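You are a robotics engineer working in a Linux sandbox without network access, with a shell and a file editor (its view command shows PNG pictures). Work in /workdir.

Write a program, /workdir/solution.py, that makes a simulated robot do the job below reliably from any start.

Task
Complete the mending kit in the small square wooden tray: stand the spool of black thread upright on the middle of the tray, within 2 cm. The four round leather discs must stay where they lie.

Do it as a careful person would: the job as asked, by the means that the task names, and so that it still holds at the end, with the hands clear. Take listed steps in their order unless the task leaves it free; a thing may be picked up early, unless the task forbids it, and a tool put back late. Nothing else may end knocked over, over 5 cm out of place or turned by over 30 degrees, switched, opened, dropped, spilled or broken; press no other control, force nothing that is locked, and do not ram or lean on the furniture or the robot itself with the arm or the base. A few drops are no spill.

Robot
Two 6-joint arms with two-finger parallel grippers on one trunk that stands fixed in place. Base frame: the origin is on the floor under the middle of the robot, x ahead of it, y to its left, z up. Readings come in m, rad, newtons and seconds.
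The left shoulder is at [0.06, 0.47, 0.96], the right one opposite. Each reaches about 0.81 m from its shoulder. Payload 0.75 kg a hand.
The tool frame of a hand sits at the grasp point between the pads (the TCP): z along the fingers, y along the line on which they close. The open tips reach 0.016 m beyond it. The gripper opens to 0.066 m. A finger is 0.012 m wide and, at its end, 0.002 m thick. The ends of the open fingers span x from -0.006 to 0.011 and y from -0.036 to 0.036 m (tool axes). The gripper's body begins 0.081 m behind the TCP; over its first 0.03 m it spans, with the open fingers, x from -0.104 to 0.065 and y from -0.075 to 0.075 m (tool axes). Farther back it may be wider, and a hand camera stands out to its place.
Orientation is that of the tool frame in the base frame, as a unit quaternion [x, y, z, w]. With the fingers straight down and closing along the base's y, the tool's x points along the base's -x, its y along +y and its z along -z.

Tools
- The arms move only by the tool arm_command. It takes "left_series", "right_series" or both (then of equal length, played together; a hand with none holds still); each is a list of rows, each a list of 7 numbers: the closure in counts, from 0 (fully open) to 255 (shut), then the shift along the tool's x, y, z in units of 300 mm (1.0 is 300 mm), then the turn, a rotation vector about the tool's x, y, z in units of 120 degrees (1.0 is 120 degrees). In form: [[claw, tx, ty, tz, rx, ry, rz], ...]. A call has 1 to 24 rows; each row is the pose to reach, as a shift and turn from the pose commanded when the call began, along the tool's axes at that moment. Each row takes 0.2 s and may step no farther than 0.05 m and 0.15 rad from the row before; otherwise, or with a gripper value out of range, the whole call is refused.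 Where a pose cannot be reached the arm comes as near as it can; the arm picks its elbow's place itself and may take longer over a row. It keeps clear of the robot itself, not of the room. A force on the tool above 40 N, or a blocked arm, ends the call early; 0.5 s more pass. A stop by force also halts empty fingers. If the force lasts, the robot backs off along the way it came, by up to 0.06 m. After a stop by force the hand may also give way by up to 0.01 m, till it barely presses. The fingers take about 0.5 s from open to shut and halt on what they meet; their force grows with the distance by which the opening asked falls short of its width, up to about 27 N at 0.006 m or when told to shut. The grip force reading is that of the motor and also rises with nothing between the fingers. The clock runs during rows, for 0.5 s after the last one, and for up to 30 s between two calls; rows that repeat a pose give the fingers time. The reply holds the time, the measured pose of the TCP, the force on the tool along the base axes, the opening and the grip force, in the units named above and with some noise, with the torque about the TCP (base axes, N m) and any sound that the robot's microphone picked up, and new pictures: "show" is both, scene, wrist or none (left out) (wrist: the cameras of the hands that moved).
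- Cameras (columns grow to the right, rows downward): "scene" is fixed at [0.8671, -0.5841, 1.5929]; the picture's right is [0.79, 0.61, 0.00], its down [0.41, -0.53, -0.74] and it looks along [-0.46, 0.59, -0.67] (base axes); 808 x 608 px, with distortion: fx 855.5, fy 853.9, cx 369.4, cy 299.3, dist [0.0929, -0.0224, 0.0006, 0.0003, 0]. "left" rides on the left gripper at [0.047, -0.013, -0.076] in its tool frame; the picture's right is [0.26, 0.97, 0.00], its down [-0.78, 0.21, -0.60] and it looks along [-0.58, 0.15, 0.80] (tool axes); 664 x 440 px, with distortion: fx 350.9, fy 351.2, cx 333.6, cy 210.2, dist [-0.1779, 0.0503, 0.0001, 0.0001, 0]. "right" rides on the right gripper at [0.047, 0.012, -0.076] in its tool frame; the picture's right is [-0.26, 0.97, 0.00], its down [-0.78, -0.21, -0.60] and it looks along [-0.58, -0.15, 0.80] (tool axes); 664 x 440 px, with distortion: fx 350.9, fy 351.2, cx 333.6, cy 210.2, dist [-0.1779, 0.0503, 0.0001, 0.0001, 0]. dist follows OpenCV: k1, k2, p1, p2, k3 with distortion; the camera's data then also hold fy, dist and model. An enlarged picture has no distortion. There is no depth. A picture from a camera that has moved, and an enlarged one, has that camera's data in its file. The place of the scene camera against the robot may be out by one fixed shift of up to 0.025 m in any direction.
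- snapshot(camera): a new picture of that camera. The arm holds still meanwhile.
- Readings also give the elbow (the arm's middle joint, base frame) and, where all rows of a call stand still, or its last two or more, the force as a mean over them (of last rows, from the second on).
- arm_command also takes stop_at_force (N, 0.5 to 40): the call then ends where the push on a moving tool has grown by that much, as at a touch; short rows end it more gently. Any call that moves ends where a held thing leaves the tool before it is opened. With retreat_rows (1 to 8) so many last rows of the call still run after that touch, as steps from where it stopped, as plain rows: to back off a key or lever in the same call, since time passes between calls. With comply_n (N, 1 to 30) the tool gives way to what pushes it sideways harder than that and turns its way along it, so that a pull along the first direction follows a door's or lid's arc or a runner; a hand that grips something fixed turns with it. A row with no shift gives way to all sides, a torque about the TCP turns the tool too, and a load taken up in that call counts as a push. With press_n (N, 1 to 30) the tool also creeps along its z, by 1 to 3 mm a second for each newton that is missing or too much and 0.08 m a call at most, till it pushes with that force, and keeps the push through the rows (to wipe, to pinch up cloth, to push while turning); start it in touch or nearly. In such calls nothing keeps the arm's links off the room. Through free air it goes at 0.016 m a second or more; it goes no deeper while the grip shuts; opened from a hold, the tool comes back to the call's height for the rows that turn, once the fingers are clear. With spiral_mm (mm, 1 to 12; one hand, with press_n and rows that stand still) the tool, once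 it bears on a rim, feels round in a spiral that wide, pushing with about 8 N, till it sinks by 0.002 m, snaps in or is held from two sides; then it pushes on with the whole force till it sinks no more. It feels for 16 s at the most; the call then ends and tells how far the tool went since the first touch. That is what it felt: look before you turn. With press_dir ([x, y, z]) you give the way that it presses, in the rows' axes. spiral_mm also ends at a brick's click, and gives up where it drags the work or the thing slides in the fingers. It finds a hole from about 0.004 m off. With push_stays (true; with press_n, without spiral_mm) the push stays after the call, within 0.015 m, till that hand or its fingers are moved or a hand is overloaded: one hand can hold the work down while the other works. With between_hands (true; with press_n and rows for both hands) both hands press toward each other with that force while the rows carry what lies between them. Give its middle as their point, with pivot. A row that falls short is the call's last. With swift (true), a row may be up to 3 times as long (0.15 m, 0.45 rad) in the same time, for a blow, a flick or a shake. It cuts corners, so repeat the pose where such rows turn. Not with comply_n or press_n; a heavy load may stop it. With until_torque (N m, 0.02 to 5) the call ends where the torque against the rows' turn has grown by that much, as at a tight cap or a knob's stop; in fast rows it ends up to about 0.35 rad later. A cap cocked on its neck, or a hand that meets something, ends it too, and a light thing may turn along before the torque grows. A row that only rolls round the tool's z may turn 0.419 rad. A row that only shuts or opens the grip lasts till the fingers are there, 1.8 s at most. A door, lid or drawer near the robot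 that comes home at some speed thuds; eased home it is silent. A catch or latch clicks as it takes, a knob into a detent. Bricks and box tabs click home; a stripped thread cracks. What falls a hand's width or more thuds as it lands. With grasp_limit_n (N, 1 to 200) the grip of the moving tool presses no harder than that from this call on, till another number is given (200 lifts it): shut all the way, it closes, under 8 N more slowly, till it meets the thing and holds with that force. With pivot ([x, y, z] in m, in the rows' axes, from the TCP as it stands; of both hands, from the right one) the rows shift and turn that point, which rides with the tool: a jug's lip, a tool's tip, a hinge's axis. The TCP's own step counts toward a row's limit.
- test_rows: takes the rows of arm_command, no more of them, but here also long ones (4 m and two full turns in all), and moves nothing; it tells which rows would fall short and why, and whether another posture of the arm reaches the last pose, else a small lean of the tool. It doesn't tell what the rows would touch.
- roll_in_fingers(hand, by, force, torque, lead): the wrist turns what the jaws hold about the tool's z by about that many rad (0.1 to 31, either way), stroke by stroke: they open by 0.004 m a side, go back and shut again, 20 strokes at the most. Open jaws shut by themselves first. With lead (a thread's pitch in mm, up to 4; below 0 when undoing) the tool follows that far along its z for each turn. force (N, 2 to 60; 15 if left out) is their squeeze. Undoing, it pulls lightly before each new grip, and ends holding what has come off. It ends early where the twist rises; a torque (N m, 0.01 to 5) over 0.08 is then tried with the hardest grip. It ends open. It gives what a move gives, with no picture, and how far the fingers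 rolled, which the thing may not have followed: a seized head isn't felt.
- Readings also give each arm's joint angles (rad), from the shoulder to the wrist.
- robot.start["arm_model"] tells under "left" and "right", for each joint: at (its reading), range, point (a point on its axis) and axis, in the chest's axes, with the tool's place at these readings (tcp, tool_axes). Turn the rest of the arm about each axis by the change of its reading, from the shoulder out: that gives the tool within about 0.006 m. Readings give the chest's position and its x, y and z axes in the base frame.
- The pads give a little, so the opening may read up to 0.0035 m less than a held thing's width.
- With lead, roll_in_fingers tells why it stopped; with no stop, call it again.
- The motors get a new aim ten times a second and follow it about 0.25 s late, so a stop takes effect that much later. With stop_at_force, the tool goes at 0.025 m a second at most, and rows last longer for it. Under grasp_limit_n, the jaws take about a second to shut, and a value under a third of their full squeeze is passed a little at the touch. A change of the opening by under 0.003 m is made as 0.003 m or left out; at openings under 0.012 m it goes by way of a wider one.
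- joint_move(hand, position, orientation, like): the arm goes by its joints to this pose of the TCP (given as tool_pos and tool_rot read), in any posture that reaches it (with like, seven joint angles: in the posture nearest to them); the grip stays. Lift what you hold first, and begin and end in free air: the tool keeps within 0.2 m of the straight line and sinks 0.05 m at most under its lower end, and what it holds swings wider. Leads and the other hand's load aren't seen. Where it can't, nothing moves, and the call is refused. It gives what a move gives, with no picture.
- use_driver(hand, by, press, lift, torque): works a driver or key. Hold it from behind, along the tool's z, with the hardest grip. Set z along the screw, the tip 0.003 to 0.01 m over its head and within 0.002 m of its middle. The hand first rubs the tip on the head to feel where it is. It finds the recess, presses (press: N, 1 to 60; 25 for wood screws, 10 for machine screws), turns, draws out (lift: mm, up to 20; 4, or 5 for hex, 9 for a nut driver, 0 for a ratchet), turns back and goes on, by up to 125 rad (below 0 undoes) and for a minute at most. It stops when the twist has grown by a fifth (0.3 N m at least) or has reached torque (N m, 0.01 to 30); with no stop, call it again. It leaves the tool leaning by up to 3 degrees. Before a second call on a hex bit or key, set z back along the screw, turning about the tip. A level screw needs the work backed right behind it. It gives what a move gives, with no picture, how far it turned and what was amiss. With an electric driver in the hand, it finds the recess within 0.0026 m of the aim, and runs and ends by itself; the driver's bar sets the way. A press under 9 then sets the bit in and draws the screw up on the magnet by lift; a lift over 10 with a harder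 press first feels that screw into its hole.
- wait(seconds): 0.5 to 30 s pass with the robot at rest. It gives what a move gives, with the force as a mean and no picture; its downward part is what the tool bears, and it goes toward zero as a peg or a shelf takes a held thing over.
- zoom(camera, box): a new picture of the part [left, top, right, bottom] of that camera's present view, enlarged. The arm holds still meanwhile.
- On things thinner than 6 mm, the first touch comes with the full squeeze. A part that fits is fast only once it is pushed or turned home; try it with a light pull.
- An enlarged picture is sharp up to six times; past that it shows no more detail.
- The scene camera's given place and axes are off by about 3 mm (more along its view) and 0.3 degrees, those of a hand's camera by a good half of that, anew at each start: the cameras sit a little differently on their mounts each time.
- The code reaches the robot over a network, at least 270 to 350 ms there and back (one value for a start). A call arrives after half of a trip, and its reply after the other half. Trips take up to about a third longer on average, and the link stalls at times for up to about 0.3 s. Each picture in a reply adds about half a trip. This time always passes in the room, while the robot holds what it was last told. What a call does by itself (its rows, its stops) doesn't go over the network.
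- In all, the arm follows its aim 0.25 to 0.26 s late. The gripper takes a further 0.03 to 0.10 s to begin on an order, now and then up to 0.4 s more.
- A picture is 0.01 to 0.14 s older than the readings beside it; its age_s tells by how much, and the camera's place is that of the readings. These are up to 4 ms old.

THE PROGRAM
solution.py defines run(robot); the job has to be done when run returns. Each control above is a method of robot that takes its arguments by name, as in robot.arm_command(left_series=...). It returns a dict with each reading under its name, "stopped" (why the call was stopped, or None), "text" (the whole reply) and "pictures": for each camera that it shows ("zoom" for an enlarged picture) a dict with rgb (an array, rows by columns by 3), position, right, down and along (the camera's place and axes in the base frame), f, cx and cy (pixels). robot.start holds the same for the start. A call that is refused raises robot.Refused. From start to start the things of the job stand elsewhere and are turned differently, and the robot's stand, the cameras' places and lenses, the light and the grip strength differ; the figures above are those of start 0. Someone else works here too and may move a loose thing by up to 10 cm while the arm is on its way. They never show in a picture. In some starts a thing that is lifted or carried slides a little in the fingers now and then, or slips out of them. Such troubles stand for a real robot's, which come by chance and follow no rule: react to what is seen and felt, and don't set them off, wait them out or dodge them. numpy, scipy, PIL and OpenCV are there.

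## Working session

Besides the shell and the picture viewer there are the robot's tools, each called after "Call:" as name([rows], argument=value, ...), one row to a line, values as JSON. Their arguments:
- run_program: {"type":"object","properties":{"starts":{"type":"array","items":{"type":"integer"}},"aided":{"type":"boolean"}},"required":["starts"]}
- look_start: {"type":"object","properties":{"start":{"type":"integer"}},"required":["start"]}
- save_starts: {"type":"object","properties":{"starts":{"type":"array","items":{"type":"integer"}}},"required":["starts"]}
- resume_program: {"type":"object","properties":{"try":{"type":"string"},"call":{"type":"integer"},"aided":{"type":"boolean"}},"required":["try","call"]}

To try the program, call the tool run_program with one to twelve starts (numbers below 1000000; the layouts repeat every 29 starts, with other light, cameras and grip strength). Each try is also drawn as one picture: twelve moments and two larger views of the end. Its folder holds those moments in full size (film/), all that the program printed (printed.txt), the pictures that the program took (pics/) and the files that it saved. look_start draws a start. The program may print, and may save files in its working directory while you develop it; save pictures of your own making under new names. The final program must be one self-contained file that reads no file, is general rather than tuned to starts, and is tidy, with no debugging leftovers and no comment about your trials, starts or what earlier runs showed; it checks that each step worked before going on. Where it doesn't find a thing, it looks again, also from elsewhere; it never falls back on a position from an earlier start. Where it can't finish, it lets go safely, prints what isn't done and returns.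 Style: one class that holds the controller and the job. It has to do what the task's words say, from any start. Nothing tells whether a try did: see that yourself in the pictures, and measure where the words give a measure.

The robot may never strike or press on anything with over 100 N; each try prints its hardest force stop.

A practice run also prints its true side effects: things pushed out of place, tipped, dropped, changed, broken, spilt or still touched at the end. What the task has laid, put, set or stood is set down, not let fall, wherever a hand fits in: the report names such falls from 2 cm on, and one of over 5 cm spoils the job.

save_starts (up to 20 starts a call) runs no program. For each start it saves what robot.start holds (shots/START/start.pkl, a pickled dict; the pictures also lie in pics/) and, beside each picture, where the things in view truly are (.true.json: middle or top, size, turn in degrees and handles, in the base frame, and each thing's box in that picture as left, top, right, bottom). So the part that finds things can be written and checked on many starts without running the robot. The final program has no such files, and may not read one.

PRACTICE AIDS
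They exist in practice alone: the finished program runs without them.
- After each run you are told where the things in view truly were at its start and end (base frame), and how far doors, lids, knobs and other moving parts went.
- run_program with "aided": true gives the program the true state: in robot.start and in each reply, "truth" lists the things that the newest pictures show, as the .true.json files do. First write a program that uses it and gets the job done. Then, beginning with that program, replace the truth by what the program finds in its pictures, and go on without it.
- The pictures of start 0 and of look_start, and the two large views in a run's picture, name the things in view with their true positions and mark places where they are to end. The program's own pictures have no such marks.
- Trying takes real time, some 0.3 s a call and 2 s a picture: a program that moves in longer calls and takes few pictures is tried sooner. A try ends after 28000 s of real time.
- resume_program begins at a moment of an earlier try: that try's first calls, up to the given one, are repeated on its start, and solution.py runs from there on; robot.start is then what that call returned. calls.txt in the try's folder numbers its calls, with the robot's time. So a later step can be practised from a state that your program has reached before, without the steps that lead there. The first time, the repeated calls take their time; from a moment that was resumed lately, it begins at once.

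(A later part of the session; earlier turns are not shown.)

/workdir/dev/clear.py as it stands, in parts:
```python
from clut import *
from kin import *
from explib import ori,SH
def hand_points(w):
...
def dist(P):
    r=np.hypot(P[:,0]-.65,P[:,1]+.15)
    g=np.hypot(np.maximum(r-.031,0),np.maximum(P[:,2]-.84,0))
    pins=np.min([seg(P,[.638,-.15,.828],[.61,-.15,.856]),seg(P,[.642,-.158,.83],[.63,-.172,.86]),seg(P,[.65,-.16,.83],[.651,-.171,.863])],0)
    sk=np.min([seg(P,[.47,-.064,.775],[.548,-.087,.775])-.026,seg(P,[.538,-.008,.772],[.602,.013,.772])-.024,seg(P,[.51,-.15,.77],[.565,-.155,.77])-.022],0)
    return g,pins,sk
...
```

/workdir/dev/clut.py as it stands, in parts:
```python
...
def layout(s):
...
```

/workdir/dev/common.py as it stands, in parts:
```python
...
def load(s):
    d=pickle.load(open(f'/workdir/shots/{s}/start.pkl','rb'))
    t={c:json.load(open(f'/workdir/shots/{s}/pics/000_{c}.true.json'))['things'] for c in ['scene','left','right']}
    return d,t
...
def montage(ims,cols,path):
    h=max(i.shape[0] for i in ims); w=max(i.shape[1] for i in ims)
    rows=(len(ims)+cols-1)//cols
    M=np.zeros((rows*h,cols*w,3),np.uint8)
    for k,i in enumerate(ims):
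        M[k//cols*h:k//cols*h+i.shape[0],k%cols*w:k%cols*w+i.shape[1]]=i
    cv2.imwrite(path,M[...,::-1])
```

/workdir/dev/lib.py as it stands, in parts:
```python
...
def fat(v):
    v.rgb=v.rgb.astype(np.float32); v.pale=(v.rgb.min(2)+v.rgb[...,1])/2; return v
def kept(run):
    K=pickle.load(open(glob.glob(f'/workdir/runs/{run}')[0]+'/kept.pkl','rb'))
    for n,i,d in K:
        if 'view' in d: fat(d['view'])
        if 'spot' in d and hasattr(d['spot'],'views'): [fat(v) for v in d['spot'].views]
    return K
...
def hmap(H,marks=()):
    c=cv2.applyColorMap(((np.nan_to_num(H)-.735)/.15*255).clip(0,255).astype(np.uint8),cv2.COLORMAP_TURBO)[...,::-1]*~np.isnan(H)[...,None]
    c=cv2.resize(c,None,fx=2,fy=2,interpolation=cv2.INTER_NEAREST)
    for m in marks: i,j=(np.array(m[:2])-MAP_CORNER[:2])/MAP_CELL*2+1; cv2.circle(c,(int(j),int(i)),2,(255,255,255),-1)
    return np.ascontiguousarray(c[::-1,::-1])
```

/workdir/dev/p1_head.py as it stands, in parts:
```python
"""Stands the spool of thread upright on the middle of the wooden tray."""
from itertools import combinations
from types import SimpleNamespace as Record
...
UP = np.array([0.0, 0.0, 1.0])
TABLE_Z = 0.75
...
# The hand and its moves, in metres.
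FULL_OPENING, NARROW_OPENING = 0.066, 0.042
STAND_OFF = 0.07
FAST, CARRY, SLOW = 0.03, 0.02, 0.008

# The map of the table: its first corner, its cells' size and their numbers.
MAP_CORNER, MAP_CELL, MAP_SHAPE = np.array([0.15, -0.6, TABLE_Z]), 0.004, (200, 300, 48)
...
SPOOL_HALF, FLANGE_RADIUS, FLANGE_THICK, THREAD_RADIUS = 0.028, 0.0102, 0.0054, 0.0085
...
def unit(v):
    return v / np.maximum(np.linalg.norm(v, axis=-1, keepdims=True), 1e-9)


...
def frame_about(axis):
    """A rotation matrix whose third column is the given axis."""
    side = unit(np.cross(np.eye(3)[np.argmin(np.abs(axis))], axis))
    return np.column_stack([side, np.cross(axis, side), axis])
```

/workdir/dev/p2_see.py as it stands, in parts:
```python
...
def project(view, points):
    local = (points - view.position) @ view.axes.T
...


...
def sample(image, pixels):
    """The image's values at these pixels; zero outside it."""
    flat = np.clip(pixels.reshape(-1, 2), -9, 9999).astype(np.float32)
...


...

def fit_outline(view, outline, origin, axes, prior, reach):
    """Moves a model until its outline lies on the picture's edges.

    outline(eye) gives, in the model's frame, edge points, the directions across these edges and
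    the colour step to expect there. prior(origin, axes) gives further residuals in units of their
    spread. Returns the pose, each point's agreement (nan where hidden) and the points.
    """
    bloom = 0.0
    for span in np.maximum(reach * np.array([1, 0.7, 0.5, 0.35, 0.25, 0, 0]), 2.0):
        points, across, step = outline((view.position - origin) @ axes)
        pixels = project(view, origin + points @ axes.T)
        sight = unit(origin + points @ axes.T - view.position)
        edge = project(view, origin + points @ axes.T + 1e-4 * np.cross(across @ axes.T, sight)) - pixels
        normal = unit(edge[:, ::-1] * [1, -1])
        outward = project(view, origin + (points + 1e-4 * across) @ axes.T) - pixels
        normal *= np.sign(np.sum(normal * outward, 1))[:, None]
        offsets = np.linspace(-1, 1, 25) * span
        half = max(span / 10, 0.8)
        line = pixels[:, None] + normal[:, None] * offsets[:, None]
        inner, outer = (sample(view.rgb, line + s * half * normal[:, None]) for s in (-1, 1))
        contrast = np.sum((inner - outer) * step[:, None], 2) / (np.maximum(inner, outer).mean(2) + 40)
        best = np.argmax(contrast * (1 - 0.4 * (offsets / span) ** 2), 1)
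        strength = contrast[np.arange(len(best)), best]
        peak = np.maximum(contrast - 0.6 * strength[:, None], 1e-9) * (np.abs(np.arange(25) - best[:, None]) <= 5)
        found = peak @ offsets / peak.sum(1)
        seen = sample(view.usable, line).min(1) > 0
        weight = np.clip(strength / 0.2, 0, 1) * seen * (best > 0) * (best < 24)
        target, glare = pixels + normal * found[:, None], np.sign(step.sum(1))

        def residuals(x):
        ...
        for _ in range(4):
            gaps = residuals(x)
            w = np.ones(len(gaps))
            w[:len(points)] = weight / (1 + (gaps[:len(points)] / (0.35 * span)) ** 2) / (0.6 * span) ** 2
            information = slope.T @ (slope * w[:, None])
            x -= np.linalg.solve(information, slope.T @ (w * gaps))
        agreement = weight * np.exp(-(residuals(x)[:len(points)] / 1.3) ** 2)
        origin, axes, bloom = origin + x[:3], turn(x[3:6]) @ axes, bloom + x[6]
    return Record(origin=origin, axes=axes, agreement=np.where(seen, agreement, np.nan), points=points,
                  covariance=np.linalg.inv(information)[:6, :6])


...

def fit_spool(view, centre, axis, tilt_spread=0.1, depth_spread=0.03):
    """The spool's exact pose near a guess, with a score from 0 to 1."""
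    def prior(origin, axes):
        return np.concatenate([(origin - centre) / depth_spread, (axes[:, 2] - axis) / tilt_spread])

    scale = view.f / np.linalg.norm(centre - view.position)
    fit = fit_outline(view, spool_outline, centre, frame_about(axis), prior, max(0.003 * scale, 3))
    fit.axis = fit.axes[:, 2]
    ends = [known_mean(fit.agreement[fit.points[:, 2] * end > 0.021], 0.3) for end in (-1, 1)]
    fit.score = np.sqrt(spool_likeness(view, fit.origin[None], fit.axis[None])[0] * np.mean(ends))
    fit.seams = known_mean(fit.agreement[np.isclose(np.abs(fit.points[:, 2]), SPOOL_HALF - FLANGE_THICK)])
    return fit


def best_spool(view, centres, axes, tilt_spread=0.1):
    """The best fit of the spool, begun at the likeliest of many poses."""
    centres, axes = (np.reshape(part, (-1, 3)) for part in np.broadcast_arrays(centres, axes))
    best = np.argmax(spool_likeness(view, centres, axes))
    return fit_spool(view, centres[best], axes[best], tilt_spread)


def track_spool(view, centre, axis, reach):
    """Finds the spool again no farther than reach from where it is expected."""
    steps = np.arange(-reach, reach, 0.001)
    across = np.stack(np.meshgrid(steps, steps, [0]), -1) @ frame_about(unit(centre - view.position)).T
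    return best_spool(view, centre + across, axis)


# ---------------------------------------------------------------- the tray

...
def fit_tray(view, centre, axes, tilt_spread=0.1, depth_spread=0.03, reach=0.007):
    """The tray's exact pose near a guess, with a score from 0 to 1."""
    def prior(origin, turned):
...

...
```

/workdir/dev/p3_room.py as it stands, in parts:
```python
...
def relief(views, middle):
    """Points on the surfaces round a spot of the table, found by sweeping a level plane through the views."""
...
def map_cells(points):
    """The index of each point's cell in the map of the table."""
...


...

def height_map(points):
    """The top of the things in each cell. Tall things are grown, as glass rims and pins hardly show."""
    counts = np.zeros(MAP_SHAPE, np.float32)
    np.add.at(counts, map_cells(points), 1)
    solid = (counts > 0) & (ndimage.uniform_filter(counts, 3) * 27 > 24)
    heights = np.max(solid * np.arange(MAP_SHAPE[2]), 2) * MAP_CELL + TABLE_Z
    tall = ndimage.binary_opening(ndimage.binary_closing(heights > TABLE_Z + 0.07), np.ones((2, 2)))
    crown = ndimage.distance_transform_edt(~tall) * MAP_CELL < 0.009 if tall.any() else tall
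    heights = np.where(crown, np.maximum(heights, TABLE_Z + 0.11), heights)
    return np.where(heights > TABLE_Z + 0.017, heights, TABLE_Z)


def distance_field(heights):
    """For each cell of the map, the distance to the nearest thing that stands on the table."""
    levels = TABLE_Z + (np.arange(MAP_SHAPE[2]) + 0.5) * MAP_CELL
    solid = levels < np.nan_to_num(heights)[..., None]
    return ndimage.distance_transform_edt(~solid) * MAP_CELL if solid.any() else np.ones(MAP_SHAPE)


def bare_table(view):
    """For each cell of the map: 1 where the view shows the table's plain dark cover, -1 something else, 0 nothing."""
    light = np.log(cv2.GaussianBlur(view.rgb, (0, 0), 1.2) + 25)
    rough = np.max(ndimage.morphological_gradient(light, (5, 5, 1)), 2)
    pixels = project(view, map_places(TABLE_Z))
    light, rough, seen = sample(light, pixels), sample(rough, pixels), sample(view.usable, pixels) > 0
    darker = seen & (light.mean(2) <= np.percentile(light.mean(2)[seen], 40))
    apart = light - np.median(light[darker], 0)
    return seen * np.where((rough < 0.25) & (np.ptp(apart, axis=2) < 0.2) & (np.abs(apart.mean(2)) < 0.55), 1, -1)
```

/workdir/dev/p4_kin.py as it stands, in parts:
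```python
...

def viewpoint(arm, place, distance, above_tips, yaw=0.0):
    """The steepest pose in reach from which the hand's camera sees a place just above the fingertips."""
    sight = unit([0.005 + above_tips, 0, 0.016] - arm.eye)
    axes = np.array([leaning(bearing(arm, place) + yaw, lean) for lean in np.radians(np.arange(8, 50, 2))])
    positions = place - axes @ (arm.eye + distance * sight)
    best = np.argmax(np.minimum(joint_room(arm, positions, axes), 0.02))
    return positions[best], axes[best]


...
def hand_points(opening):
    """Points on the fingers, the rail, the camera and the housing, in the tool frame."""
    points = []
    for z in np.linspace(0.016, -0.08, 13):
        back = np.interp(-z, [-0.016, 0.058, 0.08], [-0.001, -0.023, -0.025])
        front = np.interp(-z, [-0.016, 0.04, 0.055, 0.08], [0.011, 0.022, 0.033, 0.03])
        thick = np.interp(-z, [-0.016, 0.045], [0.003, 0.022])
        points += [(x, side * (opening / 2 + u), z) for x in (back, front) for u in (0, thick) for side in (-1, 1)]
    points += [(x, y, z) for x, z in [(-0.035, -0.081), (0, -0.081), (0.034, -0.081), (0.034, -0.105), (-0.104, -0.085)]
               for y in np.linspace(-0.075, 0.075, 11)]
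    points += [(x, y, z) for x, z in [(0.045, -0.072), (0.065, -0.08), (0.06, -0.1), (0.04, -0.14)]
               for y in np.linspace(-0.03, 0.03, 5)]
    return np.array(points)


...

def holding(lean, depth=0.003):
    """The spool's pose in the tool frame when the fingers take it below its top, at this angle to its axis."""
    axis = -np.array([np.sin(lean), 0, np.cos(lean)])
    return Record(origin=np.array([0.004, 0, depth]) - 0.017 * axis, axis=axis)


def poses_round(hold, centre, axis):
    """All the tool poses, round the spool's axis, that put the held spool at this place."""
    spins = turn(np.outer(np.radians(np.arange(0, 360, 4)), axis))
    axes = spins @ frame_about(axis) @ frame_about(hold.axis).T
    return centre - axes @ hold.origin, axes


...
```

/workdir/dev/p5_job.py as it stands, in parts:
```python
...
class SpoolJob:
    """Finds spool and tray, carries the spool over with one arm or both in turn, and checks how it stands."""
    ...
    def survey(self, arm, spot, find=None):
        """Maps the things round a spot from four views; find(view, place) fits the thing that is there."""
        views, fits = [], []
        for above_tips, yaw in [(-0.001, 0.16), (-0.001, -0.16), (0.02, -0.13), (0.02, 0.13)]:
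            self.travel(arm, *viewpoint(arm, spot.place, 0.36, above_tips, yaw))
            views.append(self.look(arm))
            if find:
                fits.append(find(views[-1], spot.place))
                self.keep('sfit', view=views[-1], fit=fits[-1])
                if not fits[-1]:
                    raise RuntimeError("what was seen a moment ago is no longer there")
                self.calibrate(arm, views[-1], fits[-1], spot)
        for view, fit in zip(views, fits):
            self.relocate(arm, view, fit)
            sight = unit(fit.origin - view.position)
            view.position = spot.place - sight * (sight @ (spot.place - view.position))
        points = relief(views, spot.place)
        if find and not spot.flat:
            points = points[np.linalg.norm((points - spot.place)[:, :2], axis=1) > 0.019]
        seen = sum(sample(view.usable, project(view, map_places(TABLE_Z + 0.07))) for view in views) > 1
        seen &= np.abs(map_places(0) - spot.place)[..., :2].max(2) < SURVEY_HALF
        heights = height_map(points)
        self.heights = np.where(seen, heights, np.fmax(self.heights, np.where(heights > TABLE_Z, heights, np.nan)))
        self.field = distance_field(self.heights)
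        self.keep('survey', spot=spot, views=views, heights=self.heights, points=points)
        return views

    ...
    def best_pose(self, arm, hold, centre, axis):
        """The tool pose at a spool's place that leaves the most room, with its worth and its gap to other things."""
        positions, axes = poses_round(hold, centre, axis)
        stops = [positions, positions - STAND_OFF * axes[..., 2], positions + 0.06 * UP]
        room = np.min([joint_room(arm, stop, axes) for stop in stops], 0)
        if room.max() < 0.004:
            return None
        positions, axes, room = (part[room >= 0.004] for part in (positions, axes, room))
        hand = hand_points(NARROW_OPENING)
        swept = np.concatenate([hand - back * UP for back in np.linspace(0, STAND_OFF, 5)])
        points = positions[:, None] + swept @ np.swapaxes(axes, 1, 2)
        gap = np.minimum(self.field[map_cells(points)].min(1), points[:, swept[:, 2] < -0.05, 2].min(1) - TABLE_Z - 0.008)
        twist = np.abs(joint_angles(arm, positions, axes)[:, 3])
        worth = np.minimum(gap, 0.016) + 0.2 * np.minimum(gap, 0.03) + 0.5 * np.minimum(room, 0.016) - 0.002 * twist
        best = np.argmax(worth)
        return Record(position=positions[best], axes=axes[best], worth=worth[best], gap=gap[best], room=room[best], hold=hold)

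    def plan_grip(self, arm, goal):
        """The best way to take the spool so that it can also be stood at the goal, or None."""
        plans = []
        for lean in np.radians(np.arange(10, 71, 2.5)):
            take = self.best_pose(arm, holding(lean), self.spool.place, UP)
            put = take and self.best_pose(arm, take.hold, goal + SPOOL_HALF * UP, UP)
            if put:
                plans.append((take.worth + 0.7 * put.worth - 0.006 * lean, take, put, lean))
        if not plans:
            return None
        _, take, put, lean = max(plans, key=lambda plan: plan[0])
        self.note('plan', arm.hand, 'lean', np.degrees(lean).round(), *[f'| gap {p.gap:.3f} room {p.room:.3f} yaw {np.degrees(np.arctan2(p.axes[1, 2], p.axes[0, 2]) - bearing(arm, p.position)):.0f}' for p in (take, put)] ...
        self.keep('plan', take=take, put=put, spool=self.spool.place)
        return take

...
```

View /workdir/dev/m.png

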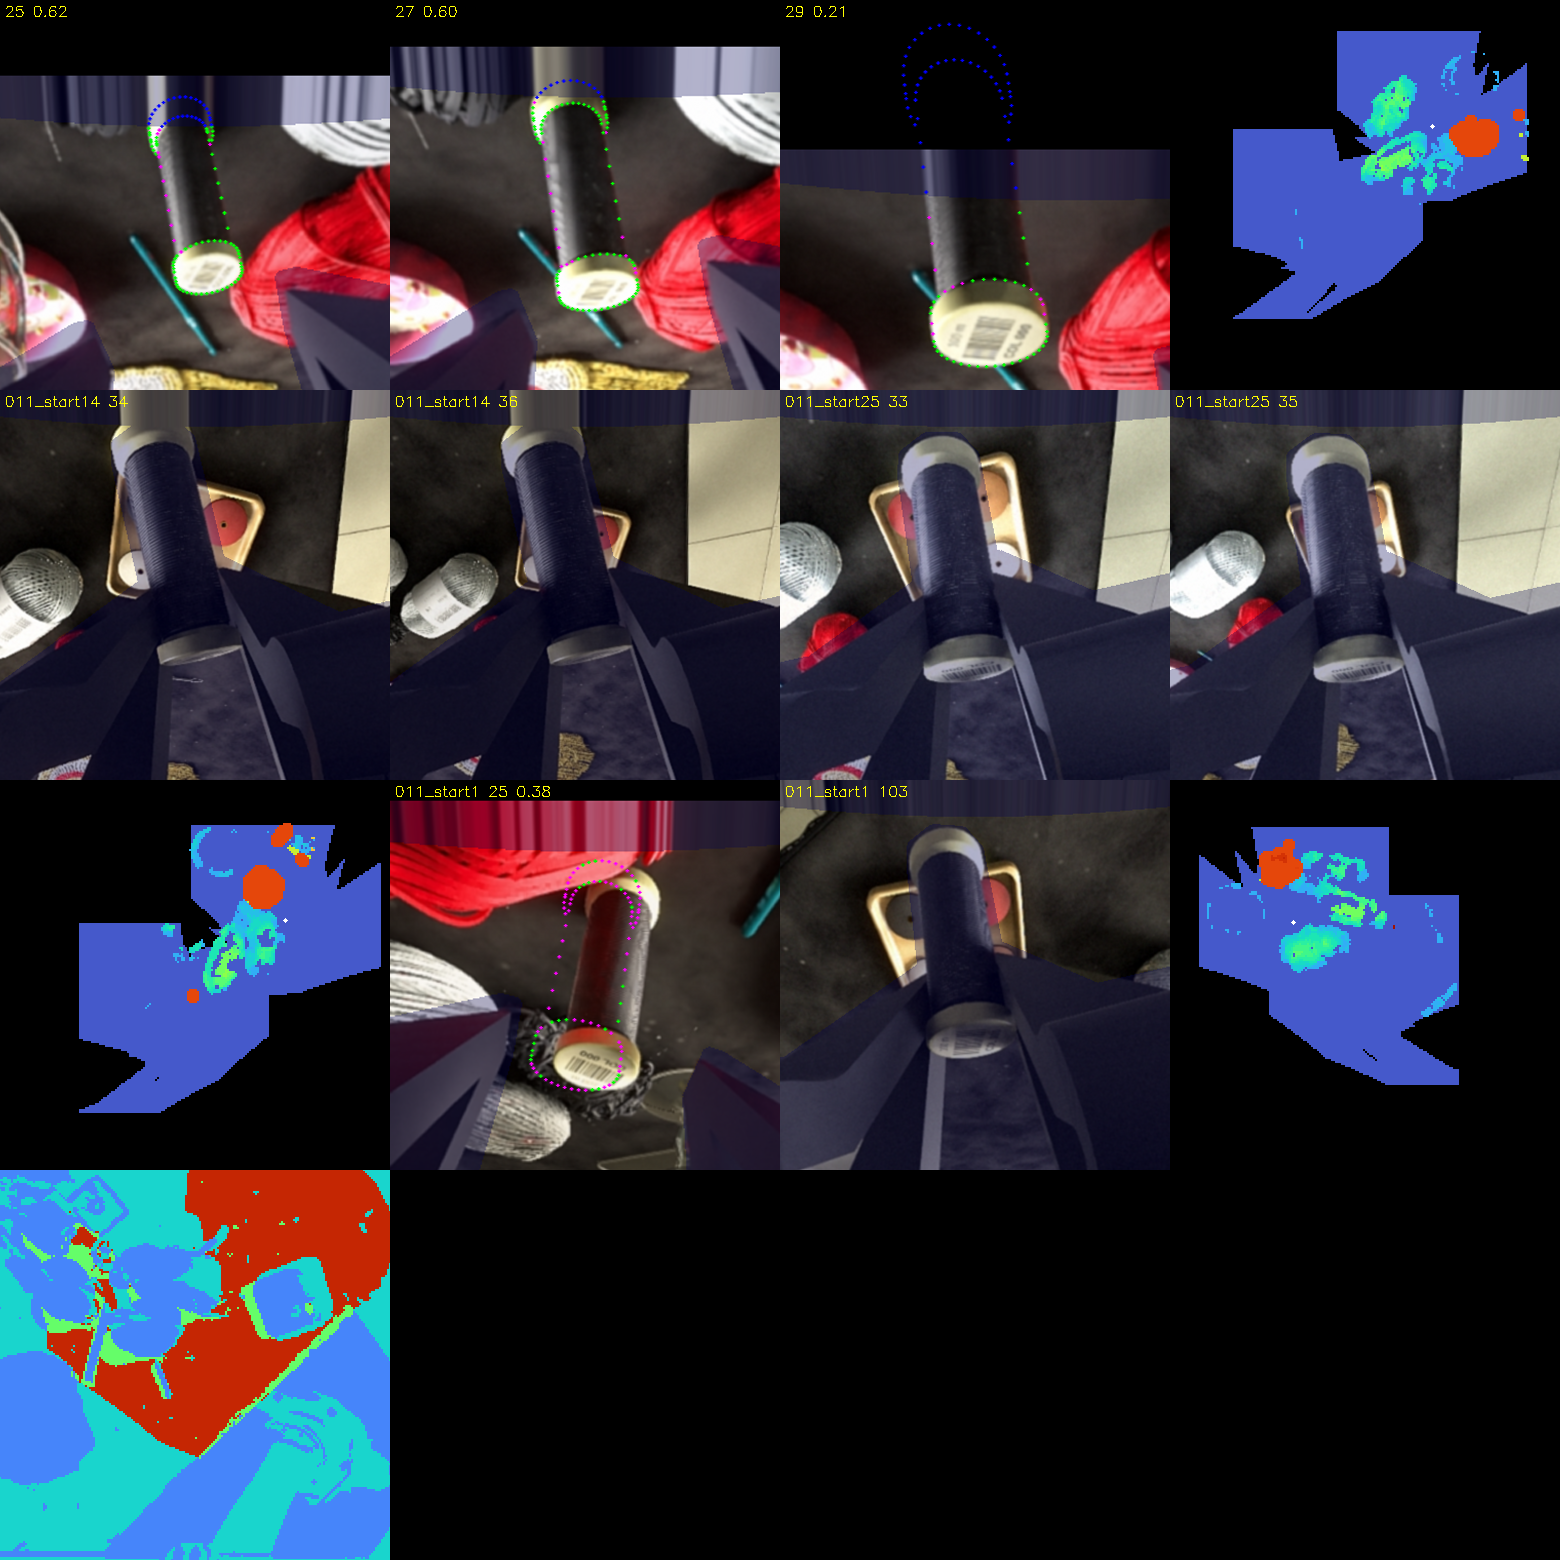

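```bash
cd /workdir/dev; python - <<'E'
s=open('p2_see.py').read()
a=s.index('def fit_outline'); b=s.index('        offsets = np.linspace(-1, 1, 25)')
s=s[:a]+'''def outline_in_picture(view, outline, origin, axes):
    """A model's edge points, their pixels, the directions across the edges there and the colour steps to expect."""
    points, across, step = outline((view.position - origin) @ axes)
    places, across = origin + points @ axes.T, across @ axes.T
    pixels = project(view, places)
    edge = project(view, places + 1e-4 * np.cross(across, unit(places - view.position))) - pixels
    normal = unit(edge[:, ::-1] * [1, -1])
    normal *= np.sign(np.sum(normal * (project(view, places + 1e-4 * across) - pixels), 1))[:, None]
    return points, pixels, normal, step


def edge_contrast(view, pixels, normal, step, half):
    """How strongly the expected colour step shows at each of several pixels for every edge point."""
    inner, outer = (sample(view.rgb, pixels + side * half * normal[:, None]) for side in (-1, 1))
    return np.sum((inner - outer) * step[:, None], 2) / (np.maximum(inner, outer).mean(2) + 40)


def slide_outline(view, outline, origin, axes, reach):
    """Slides a model across the picture, by up to reach metres, to where most of its edges show; gives the origin and their share."""
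    _, pixels, normal, step = outline_in_picture(view, outline, origin, axes)
    scale = view.f / ((origin - view.position) @ view.axes[2])
    half = max(0.0007 * scale, 1.5)
    steps = np.arange(-reach * scale, reach * scale, 0.7 * half)
    shifts = np.stack(np.meshgrid(steps, steps), -1).reshape(-1, 2)
    pixels = pixels[:, None] + shifts
    seen = sample(view.usable, pixels) > 0
    share = np.mean(np.where(seen, np.clip(edge_contrast(view, pixels, normal, step, half) / 0.3, -0.2, 1), 0.2), 0)
    return origin + shifts[np.argmax(share)] / scale @ view.axes[:2], share.max()


def fit_outline(view, outline, origin, axes, prior, reach):
    """Moves a model until its outline lies on the picture's edges.

    outline(eye) gives, in the model's frame, edge points, the directions across these edges and
    the colour step to expect there. prior(origin, axes) gives further residuals in units of their
    spread. Returns the pose, each point's agreement (nan where hidden) and the points.
    """
    bloom = 0.0
    for span in np.maximum(reach * np.array([1, 0.7, 0.5, 0.35, 0.25, 0, 0]), 2.0):
        points, pixels, normal, step = outline_in_picture(view, outline, origin, axes)
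'''+s[b:]
s=s.replace('''        half = max(span / 10, 0.8)
''','').replace('''        inner, outer = (sample(view.rgb, line + s * half * normal[:, None]) for s in (-1, 1))
        contrast = np.sum((inner - outer) * step[:, None], 2) / (np.maximum(inner, outer).mean(2) + 40)
''','''        contrast = edge_contrast(view, line, normal, step, max(span / 10, 0.8))
''')
s=s.replace(''', points=points,
                  covariance=np.linalg.inv(information)[:6, :6])''',''', points=points)''').replace("return Record(origin=origin, axes=axes, agreement","return Record(origin=origin, axes=axes, axis=axes[:, 2], agreement").replace("    fit.axis = fit.axes[:, 2]\n","")
a=s.index('def best_spool'); b=s.index('# ---------------------------------------------------------------- the tray')
s=s[:a]+'''def track_spool(view, centre, axis, reach):
    """Finds the spool again no farther than reach from where it is expected."""
    return fit_spool(view, slide_outline(view, spool_outline, centre, frame_about(axis), reach)[0], axis, 0.06, 0.01, 0.0015)


'''+s[b:]
s=s.replace("def fit_spool(view, centre, axis, tilt_spread=0.1, depth_spread=0.03):","def fit_spool(view, centre, axis, tilt_spread=0.1, depth_spread=0.03, reach=0.003):").replace("max(0.003 * scale, 3))","max(reach * scale, 3))")
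s=s.rstrip('\n')+'''


def track_tray(view, centre, axes, reach):
    """Finds the tray again no farther than reach from where it is expected, even if only a part of it shows."""
    fit = fit_tray(view, slide_outline(view, tray_outline, centre, axes, reach)[0], axes, 0.03, 0.01, 0.005)
    return fit_tray(view, fit.origin, fit.axes, 0.03, 0.01, 0.002)


'''
open('p2_see.py','w').write(s)

s=open('p3_room.py').read()
a=s.index('def height_map'); b=s.index('def bare_table')
s=s[:a]+'''def height_map(points):
    """The top of the things in each cell, without stray points and without what lies flat."""
    counts = np.zeros(MAP_SHAPE, np.float32)
    np.add.at(counts, map_cells(points), 1)
    solid = (counts > 0) & (ndimage.uniform_filter(counts, 3) * 27 > 24)
    solid[..., :5] = False
    parts, _ = ndimage.label(ndimage.binary_dilation(solid))
    solid &= np.bincount(parts.ravel(), solid.ravel())[parts] > 25
    return ndimage.grey_closing(np.max(solid * np.arange(MAP_SHAPE[2]), 2), 3) * MAP_CELL + TABLE_Z


def distance_field(heights):
    """For each cell of the map, the distance to what the hand must not touch.

    Low things count a little smaller than they are, since brushing them does no harm. Tall things get
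    a crown, since pins that stick out of them hardly show in the pictures.
    """
    heights = np.nan_to_num(heights, nan=TABLE_Z)
    levels = TABLE_Z + np.arange(MAP_SHAPE[2]) * MAP_CELL
    tall = ndimage.binary_fill_holes(ndimage.binary_opening(heights > TABLE_Z + 0.065))
    solid = levels < np.where(tall, np.maximum(heights, TABLE_Z + 0.1), ndimage.median_filter(heights, 3) - 0.007)[..., None]
    solid |= ndimage.binary_dilation(tall)[..., None] & (np.abs(levels - TABLE_Z - 0.102) < 0.007)
    return ndimage.distance_transform_edt(~solid) * MAP_CELL if solid.any() else np.ones(MAP_SHAPE)


'''+s[b:]
open('p3_room.py','w').write(s)

s=open('p4_kin.py').read()
a=s.index('def holding('); b=s.index('def poses_round')
s=s[:a]+'''def holding(lean, height, depth):
    """The spool's pose in the tool frame when the fingers meet its axis at this angle, height above its middle and depth."""
    axis = -np.array([np.sin(lean), 0, np.cos(lean)])
    pinch = np.array([0.0045, 0, depth])
    return Record(origin=pinch - height * axis, axis=axis, pinch=pinch, height=height)


'''+s[b:]
s=s.replace('''def viewpoint(arm, place, distance, above_tips, yaw=0.0):
    """The steepest pose in reach from which the hand's camera sees a place just above the fingertips."""
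    sight = unit([0.005 + above_tips, 0, 0.016] - arm.eye)''','''def viewpoint(arm, place, distance, above_tips, yaw=0.0, aside=0.0):
    """The steepest pose in reach from which the hand's camera sees a place past the fingertips."""
    sight = unit([0.005 + above_tips, aside, 0.016] - arm.eye)''')
s=s.replace("for y in np.linspace(-0.03, 0.03, 5)]","for y in np.linspace(-0.027, 0.027, 5)]")
s=s.replace("np.arange(0, 360, 4)","np.arange(0, 360, 3)")
open('p4_kin.py','w').write(s)
s=open('p1_head.py').read()
s=s.replace("0.066, 0.042","0.066, 0.037")
open('p1_head.py','w').write(s)

s=open('p5_job.py').read()
s=s.replace('''        gap = np.minimum(self.field[map_cells(points)].min(1), points[:, swept[:, 2] < -0.05, 2].min(1) - TABLE_Z - 0.008)
''','''        gaps = ndimage.map_coordinates(self.field, np.moveaxis((points - MAP_CORNER) / MAP_CELL, -1, 0), order=1, mode="nearest")
        gap = np.minimum(gaps.min(1), points[:, swept[:, 2] < -0.05, 2].min(1) - TABLE_Z - 0.002)
''').replace("worth = np.minimum(gap, 0.016) + 0.2 * np.minimum(gap, 0.03) + 0.5 * np.minimum(room, 0.016) - 0.002 * twist","worth = np.minimum(gap, 0.018) + 0.25 * np.minimum(gap, 0.035) + 0.3 * np.minimum(room, 0.016) - 0.001 * twist\n        worth -= 1e-4 * np.sum(gaps < 0.002, 1)")
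s=s.replace('''        for lean in np.radians(np.arange(10, 71, 2.5)):
            take = self.best_pose(arm, holding(lean), self.spool.place, UP)
''','''        for lean, (height, depth, merit) in product(np.radians(np.arange(10, 71, 2)), GRIPS):
            take = self.best_pose(arm, holding(lean, height, depth), self.spool.place, UP)
''').replace("take.worth + 0.7 * put.worth - 0.006 * lean, take","take.worth + 0.5 * put.worth - 0.005 * lean + merit, take")
s=s.replace("'lean', np.degrees(lean).round(),","'lean', np.degrees(lean).round(), take.hold.height,")
open('p5_job.py','w').write(s)
s=open('p1_head.py').read()
s=s.replace("import combinations","import combinations, product").replace("STAND_OFF = 0.07\n","""STAND_OFF = 0.07
# Ways to grip: how far above the spool's middle, how far toward the fingertips, and how much each is liked.
GRIPS = [(0.017, 0.003, 0.003), (0.02, 0.007, 0.0)]
""")
open('p1_head.py','w').write(s)
E
cat > offl.py <<'E'
from lib import *
import lib,time
from clut import layout
from clear import dist
class Fake:
    def __init__(s,st): s.start=st
def job(run):
    L=pickle.load(open(glob.glob(f'/workdir/runs/{run}')[0]+'/log.pkl','rb'))
    SpoolJob.note=lambda s,*a: setattr(s,'last',' '.join(str(x) for x in a)); SpoolJob.keep=lambda s,*a,**k: None
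    return SpoolJob(Fake(L[0][2])),L
def true_gaps(s,plan,spool,opening=None):
    R,t,sp,tr,_=layout(s); hand=hand_points(opening or NARROW_OPENING)
    P=np.concatenate([hand-b*UP for b in np.linspace(0,.07,15)])@plan.axes.T+plan.position-spool+np.r_[sp,.778]
    P[:,:2]=(P[:,:2]-t)@R
    return [round(v.min()*1000) for v in dist(P)]
def remap(d):
    views=[fat(v) for v in d['views']]; pts=relief(views,d['spot'].place)
    pts=pts[np.linalg.norm((pts-d['spot'].place)[:,:2],axis=1)>.019]
    return height_map(pts)
if __name__=='__main__':
  ims=[]
  for run in sys.argv[1:]:
    J,L=job(run); K=kept(run); s=int(run.split('start')[1])
    k=[j for j,x in enumerate(K) if x[0]=='plan'][0]; d=K[k-1][2]; hand='left' if 'left_series' in [x for x in L[:K[k][1]+1] if x[0]=='arm_command'][-1][1] else 'right'
    arm=J.arms[hand=='right']
    line=[l for l in open(f'../runs/{run}/notes.txt') if 'calibrate' in l and int(l.split()[0])<=K[k][1]][-1]; arm.offset=np.radians(np.array(line.split('offset')[1].strip(' []\n').split(),float))
    t=time.time(); J.heights=remap(d); t1=time.time(); J.field=distance_field(J.heights); J.spool=d['spot']; put=K[k][2]['put']; t2=time.time()
    plan=J.plan_grip(arm,put.position+put.axes@put.hold.origin-SPOOL_HALF*UP)
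    print(run,J.last,'true glass/pins/skein',true_gaps(s,plan,J.spool.place),'%.1f %.1f %.1f'%(t1-t,t2-t1,time.time()-t2))
    im=hmap(J.heights,[J.spool.place]+list(plan.position+hand_points(NARROW_OPENING)[:170:3]@plan.axes.T)); i,j=(J.spool.place[:2]-MAP_CORNER[:2])/MAP_CELL*2; i,j=int(400-i),int(600-j); ims.append(cv2.resize(im[max(i-100,0):i+100,j-100:j+100],None,fx=1.5,fy=1.5))
  montage(ims,5,'m.png')
E
sed -i 's/^from kin import \*//; s/^from explib import ori,SH/\nif __name__=="__main__":\n    from kin import *\n    from explib import ori,SH/' clear.py
python offl.py 011_start{1,5,7,9,14,25}
cat > t_trk.py <<'E'
from lib import *
rng=np.random.default_rng(0)
for run in sys.argv[1:]:
    o=[]
    for n,i,d in kept(run):
        if n=='fit' and d['fit']:
            v,f=d['view'],d['fit']; r=[track_spool(v,f.origin+rng.normal(0,.003,3),UP,.012) for _ in range(4)]
            o.append('%d:%.2f/%.2f(%.1f)'%(i,min(x.score for x in r),min(x.seams for x in r),1000*np.std([x.origin for x in r],0).max()))
    print(run,*o)
E
python t_trk.py 011_start{1,5,7,9,14,25}
```

```text
011_start1 plan left lean 46.0 0.017 | gap 0.017 room 0.016 yaw 38 | gap 0.057 room 0.017 yaw -56 true glass/pins/skein [66, 102, 15] 0.9 0.2 0.3
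011_start5 plan right lean 58.0 0.02 | gap 0.011 room 0.006 yaw -37 | gap 0.045 room 0.017 yaw -37 true glass/pins/skein [19, 20, 1] 0.8 0.1 0.2
011_start7 plan left lean 20.0 0.017 | gap 0.033 room 0.019 yaw -16 | gap 0.093 room 0.036 yaw 12 true glass/pins/skein [152, 149, 24] 0.7 0.1 0.4
011_start9 plan right lean 34.0 0.017 | gap 0.020 room 0.016 yaw 1 | gap 0.080 room 0.017 yaw 1 true glass/pins/skein [28, 51, 17] 0.8 0.1 0.3
011_start14 plan right lean 42.0 0.017 | gap 0.007 room 0.016 yaw -20 | gap 0.068 room 0.016 yaw -78 true glass/pins/skein [11, 20, 15] 0.7 0.2 0.2
011_start25 plan right lean 40.0 0.02 | gap 0.018 room 0.017 yaw 46 | gap 0.058 room 0.017 yaw 14 true glass/pins/skein [30, 50, 12] 0.7 0.1 0.3
011_start1 23:0.66/0.89(0.0) 25:0.26/0.70(2.1) 52:0.64/0.89(0.0) 54:0.55/0.85(0.0) 56:0.59/0.78(0.0) 95:0.77/0.92(0.0) 97:0.73/0.87(0.0) 99:0.64/0.80(0.0) 120:0.64/0.88(0.1)
011_start5 25:0.62/0.79(0.1) 27:0.60/0.86(0.0) 29:0.16/0.16(0.3) 58:0.61/0.80(0.0) 60:0.60/0.85(0.0) 62:0.20/0.67(0.0) 91:0.62/0.82(0.0) 93:0.48/0.45(1.2) 95:0.31/0.35(2.1)
011_start7 25:0.77/0.90(0.1) 27:0.74/0.85(0.0) 29:0.74/0.79(0.0) 50:0.65/0.78(0.1)
011_start9 25:0.63/0.51(0.9) 27:0.74/0.88(0.0) 29:0.67/0.69(0.0) 31:0.57/0.60(3.0) 48:0.64/0.82(0.0)
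011_start14 25:0.56/0.74(0.0) 27:0.58/0.34(3.5) 29:0.54/0.31(1.5)
011_start25 25:0.59/0.45(1.2) 27:0.66/0.84(0.0) 29:0.50/0.64(0.5)
```

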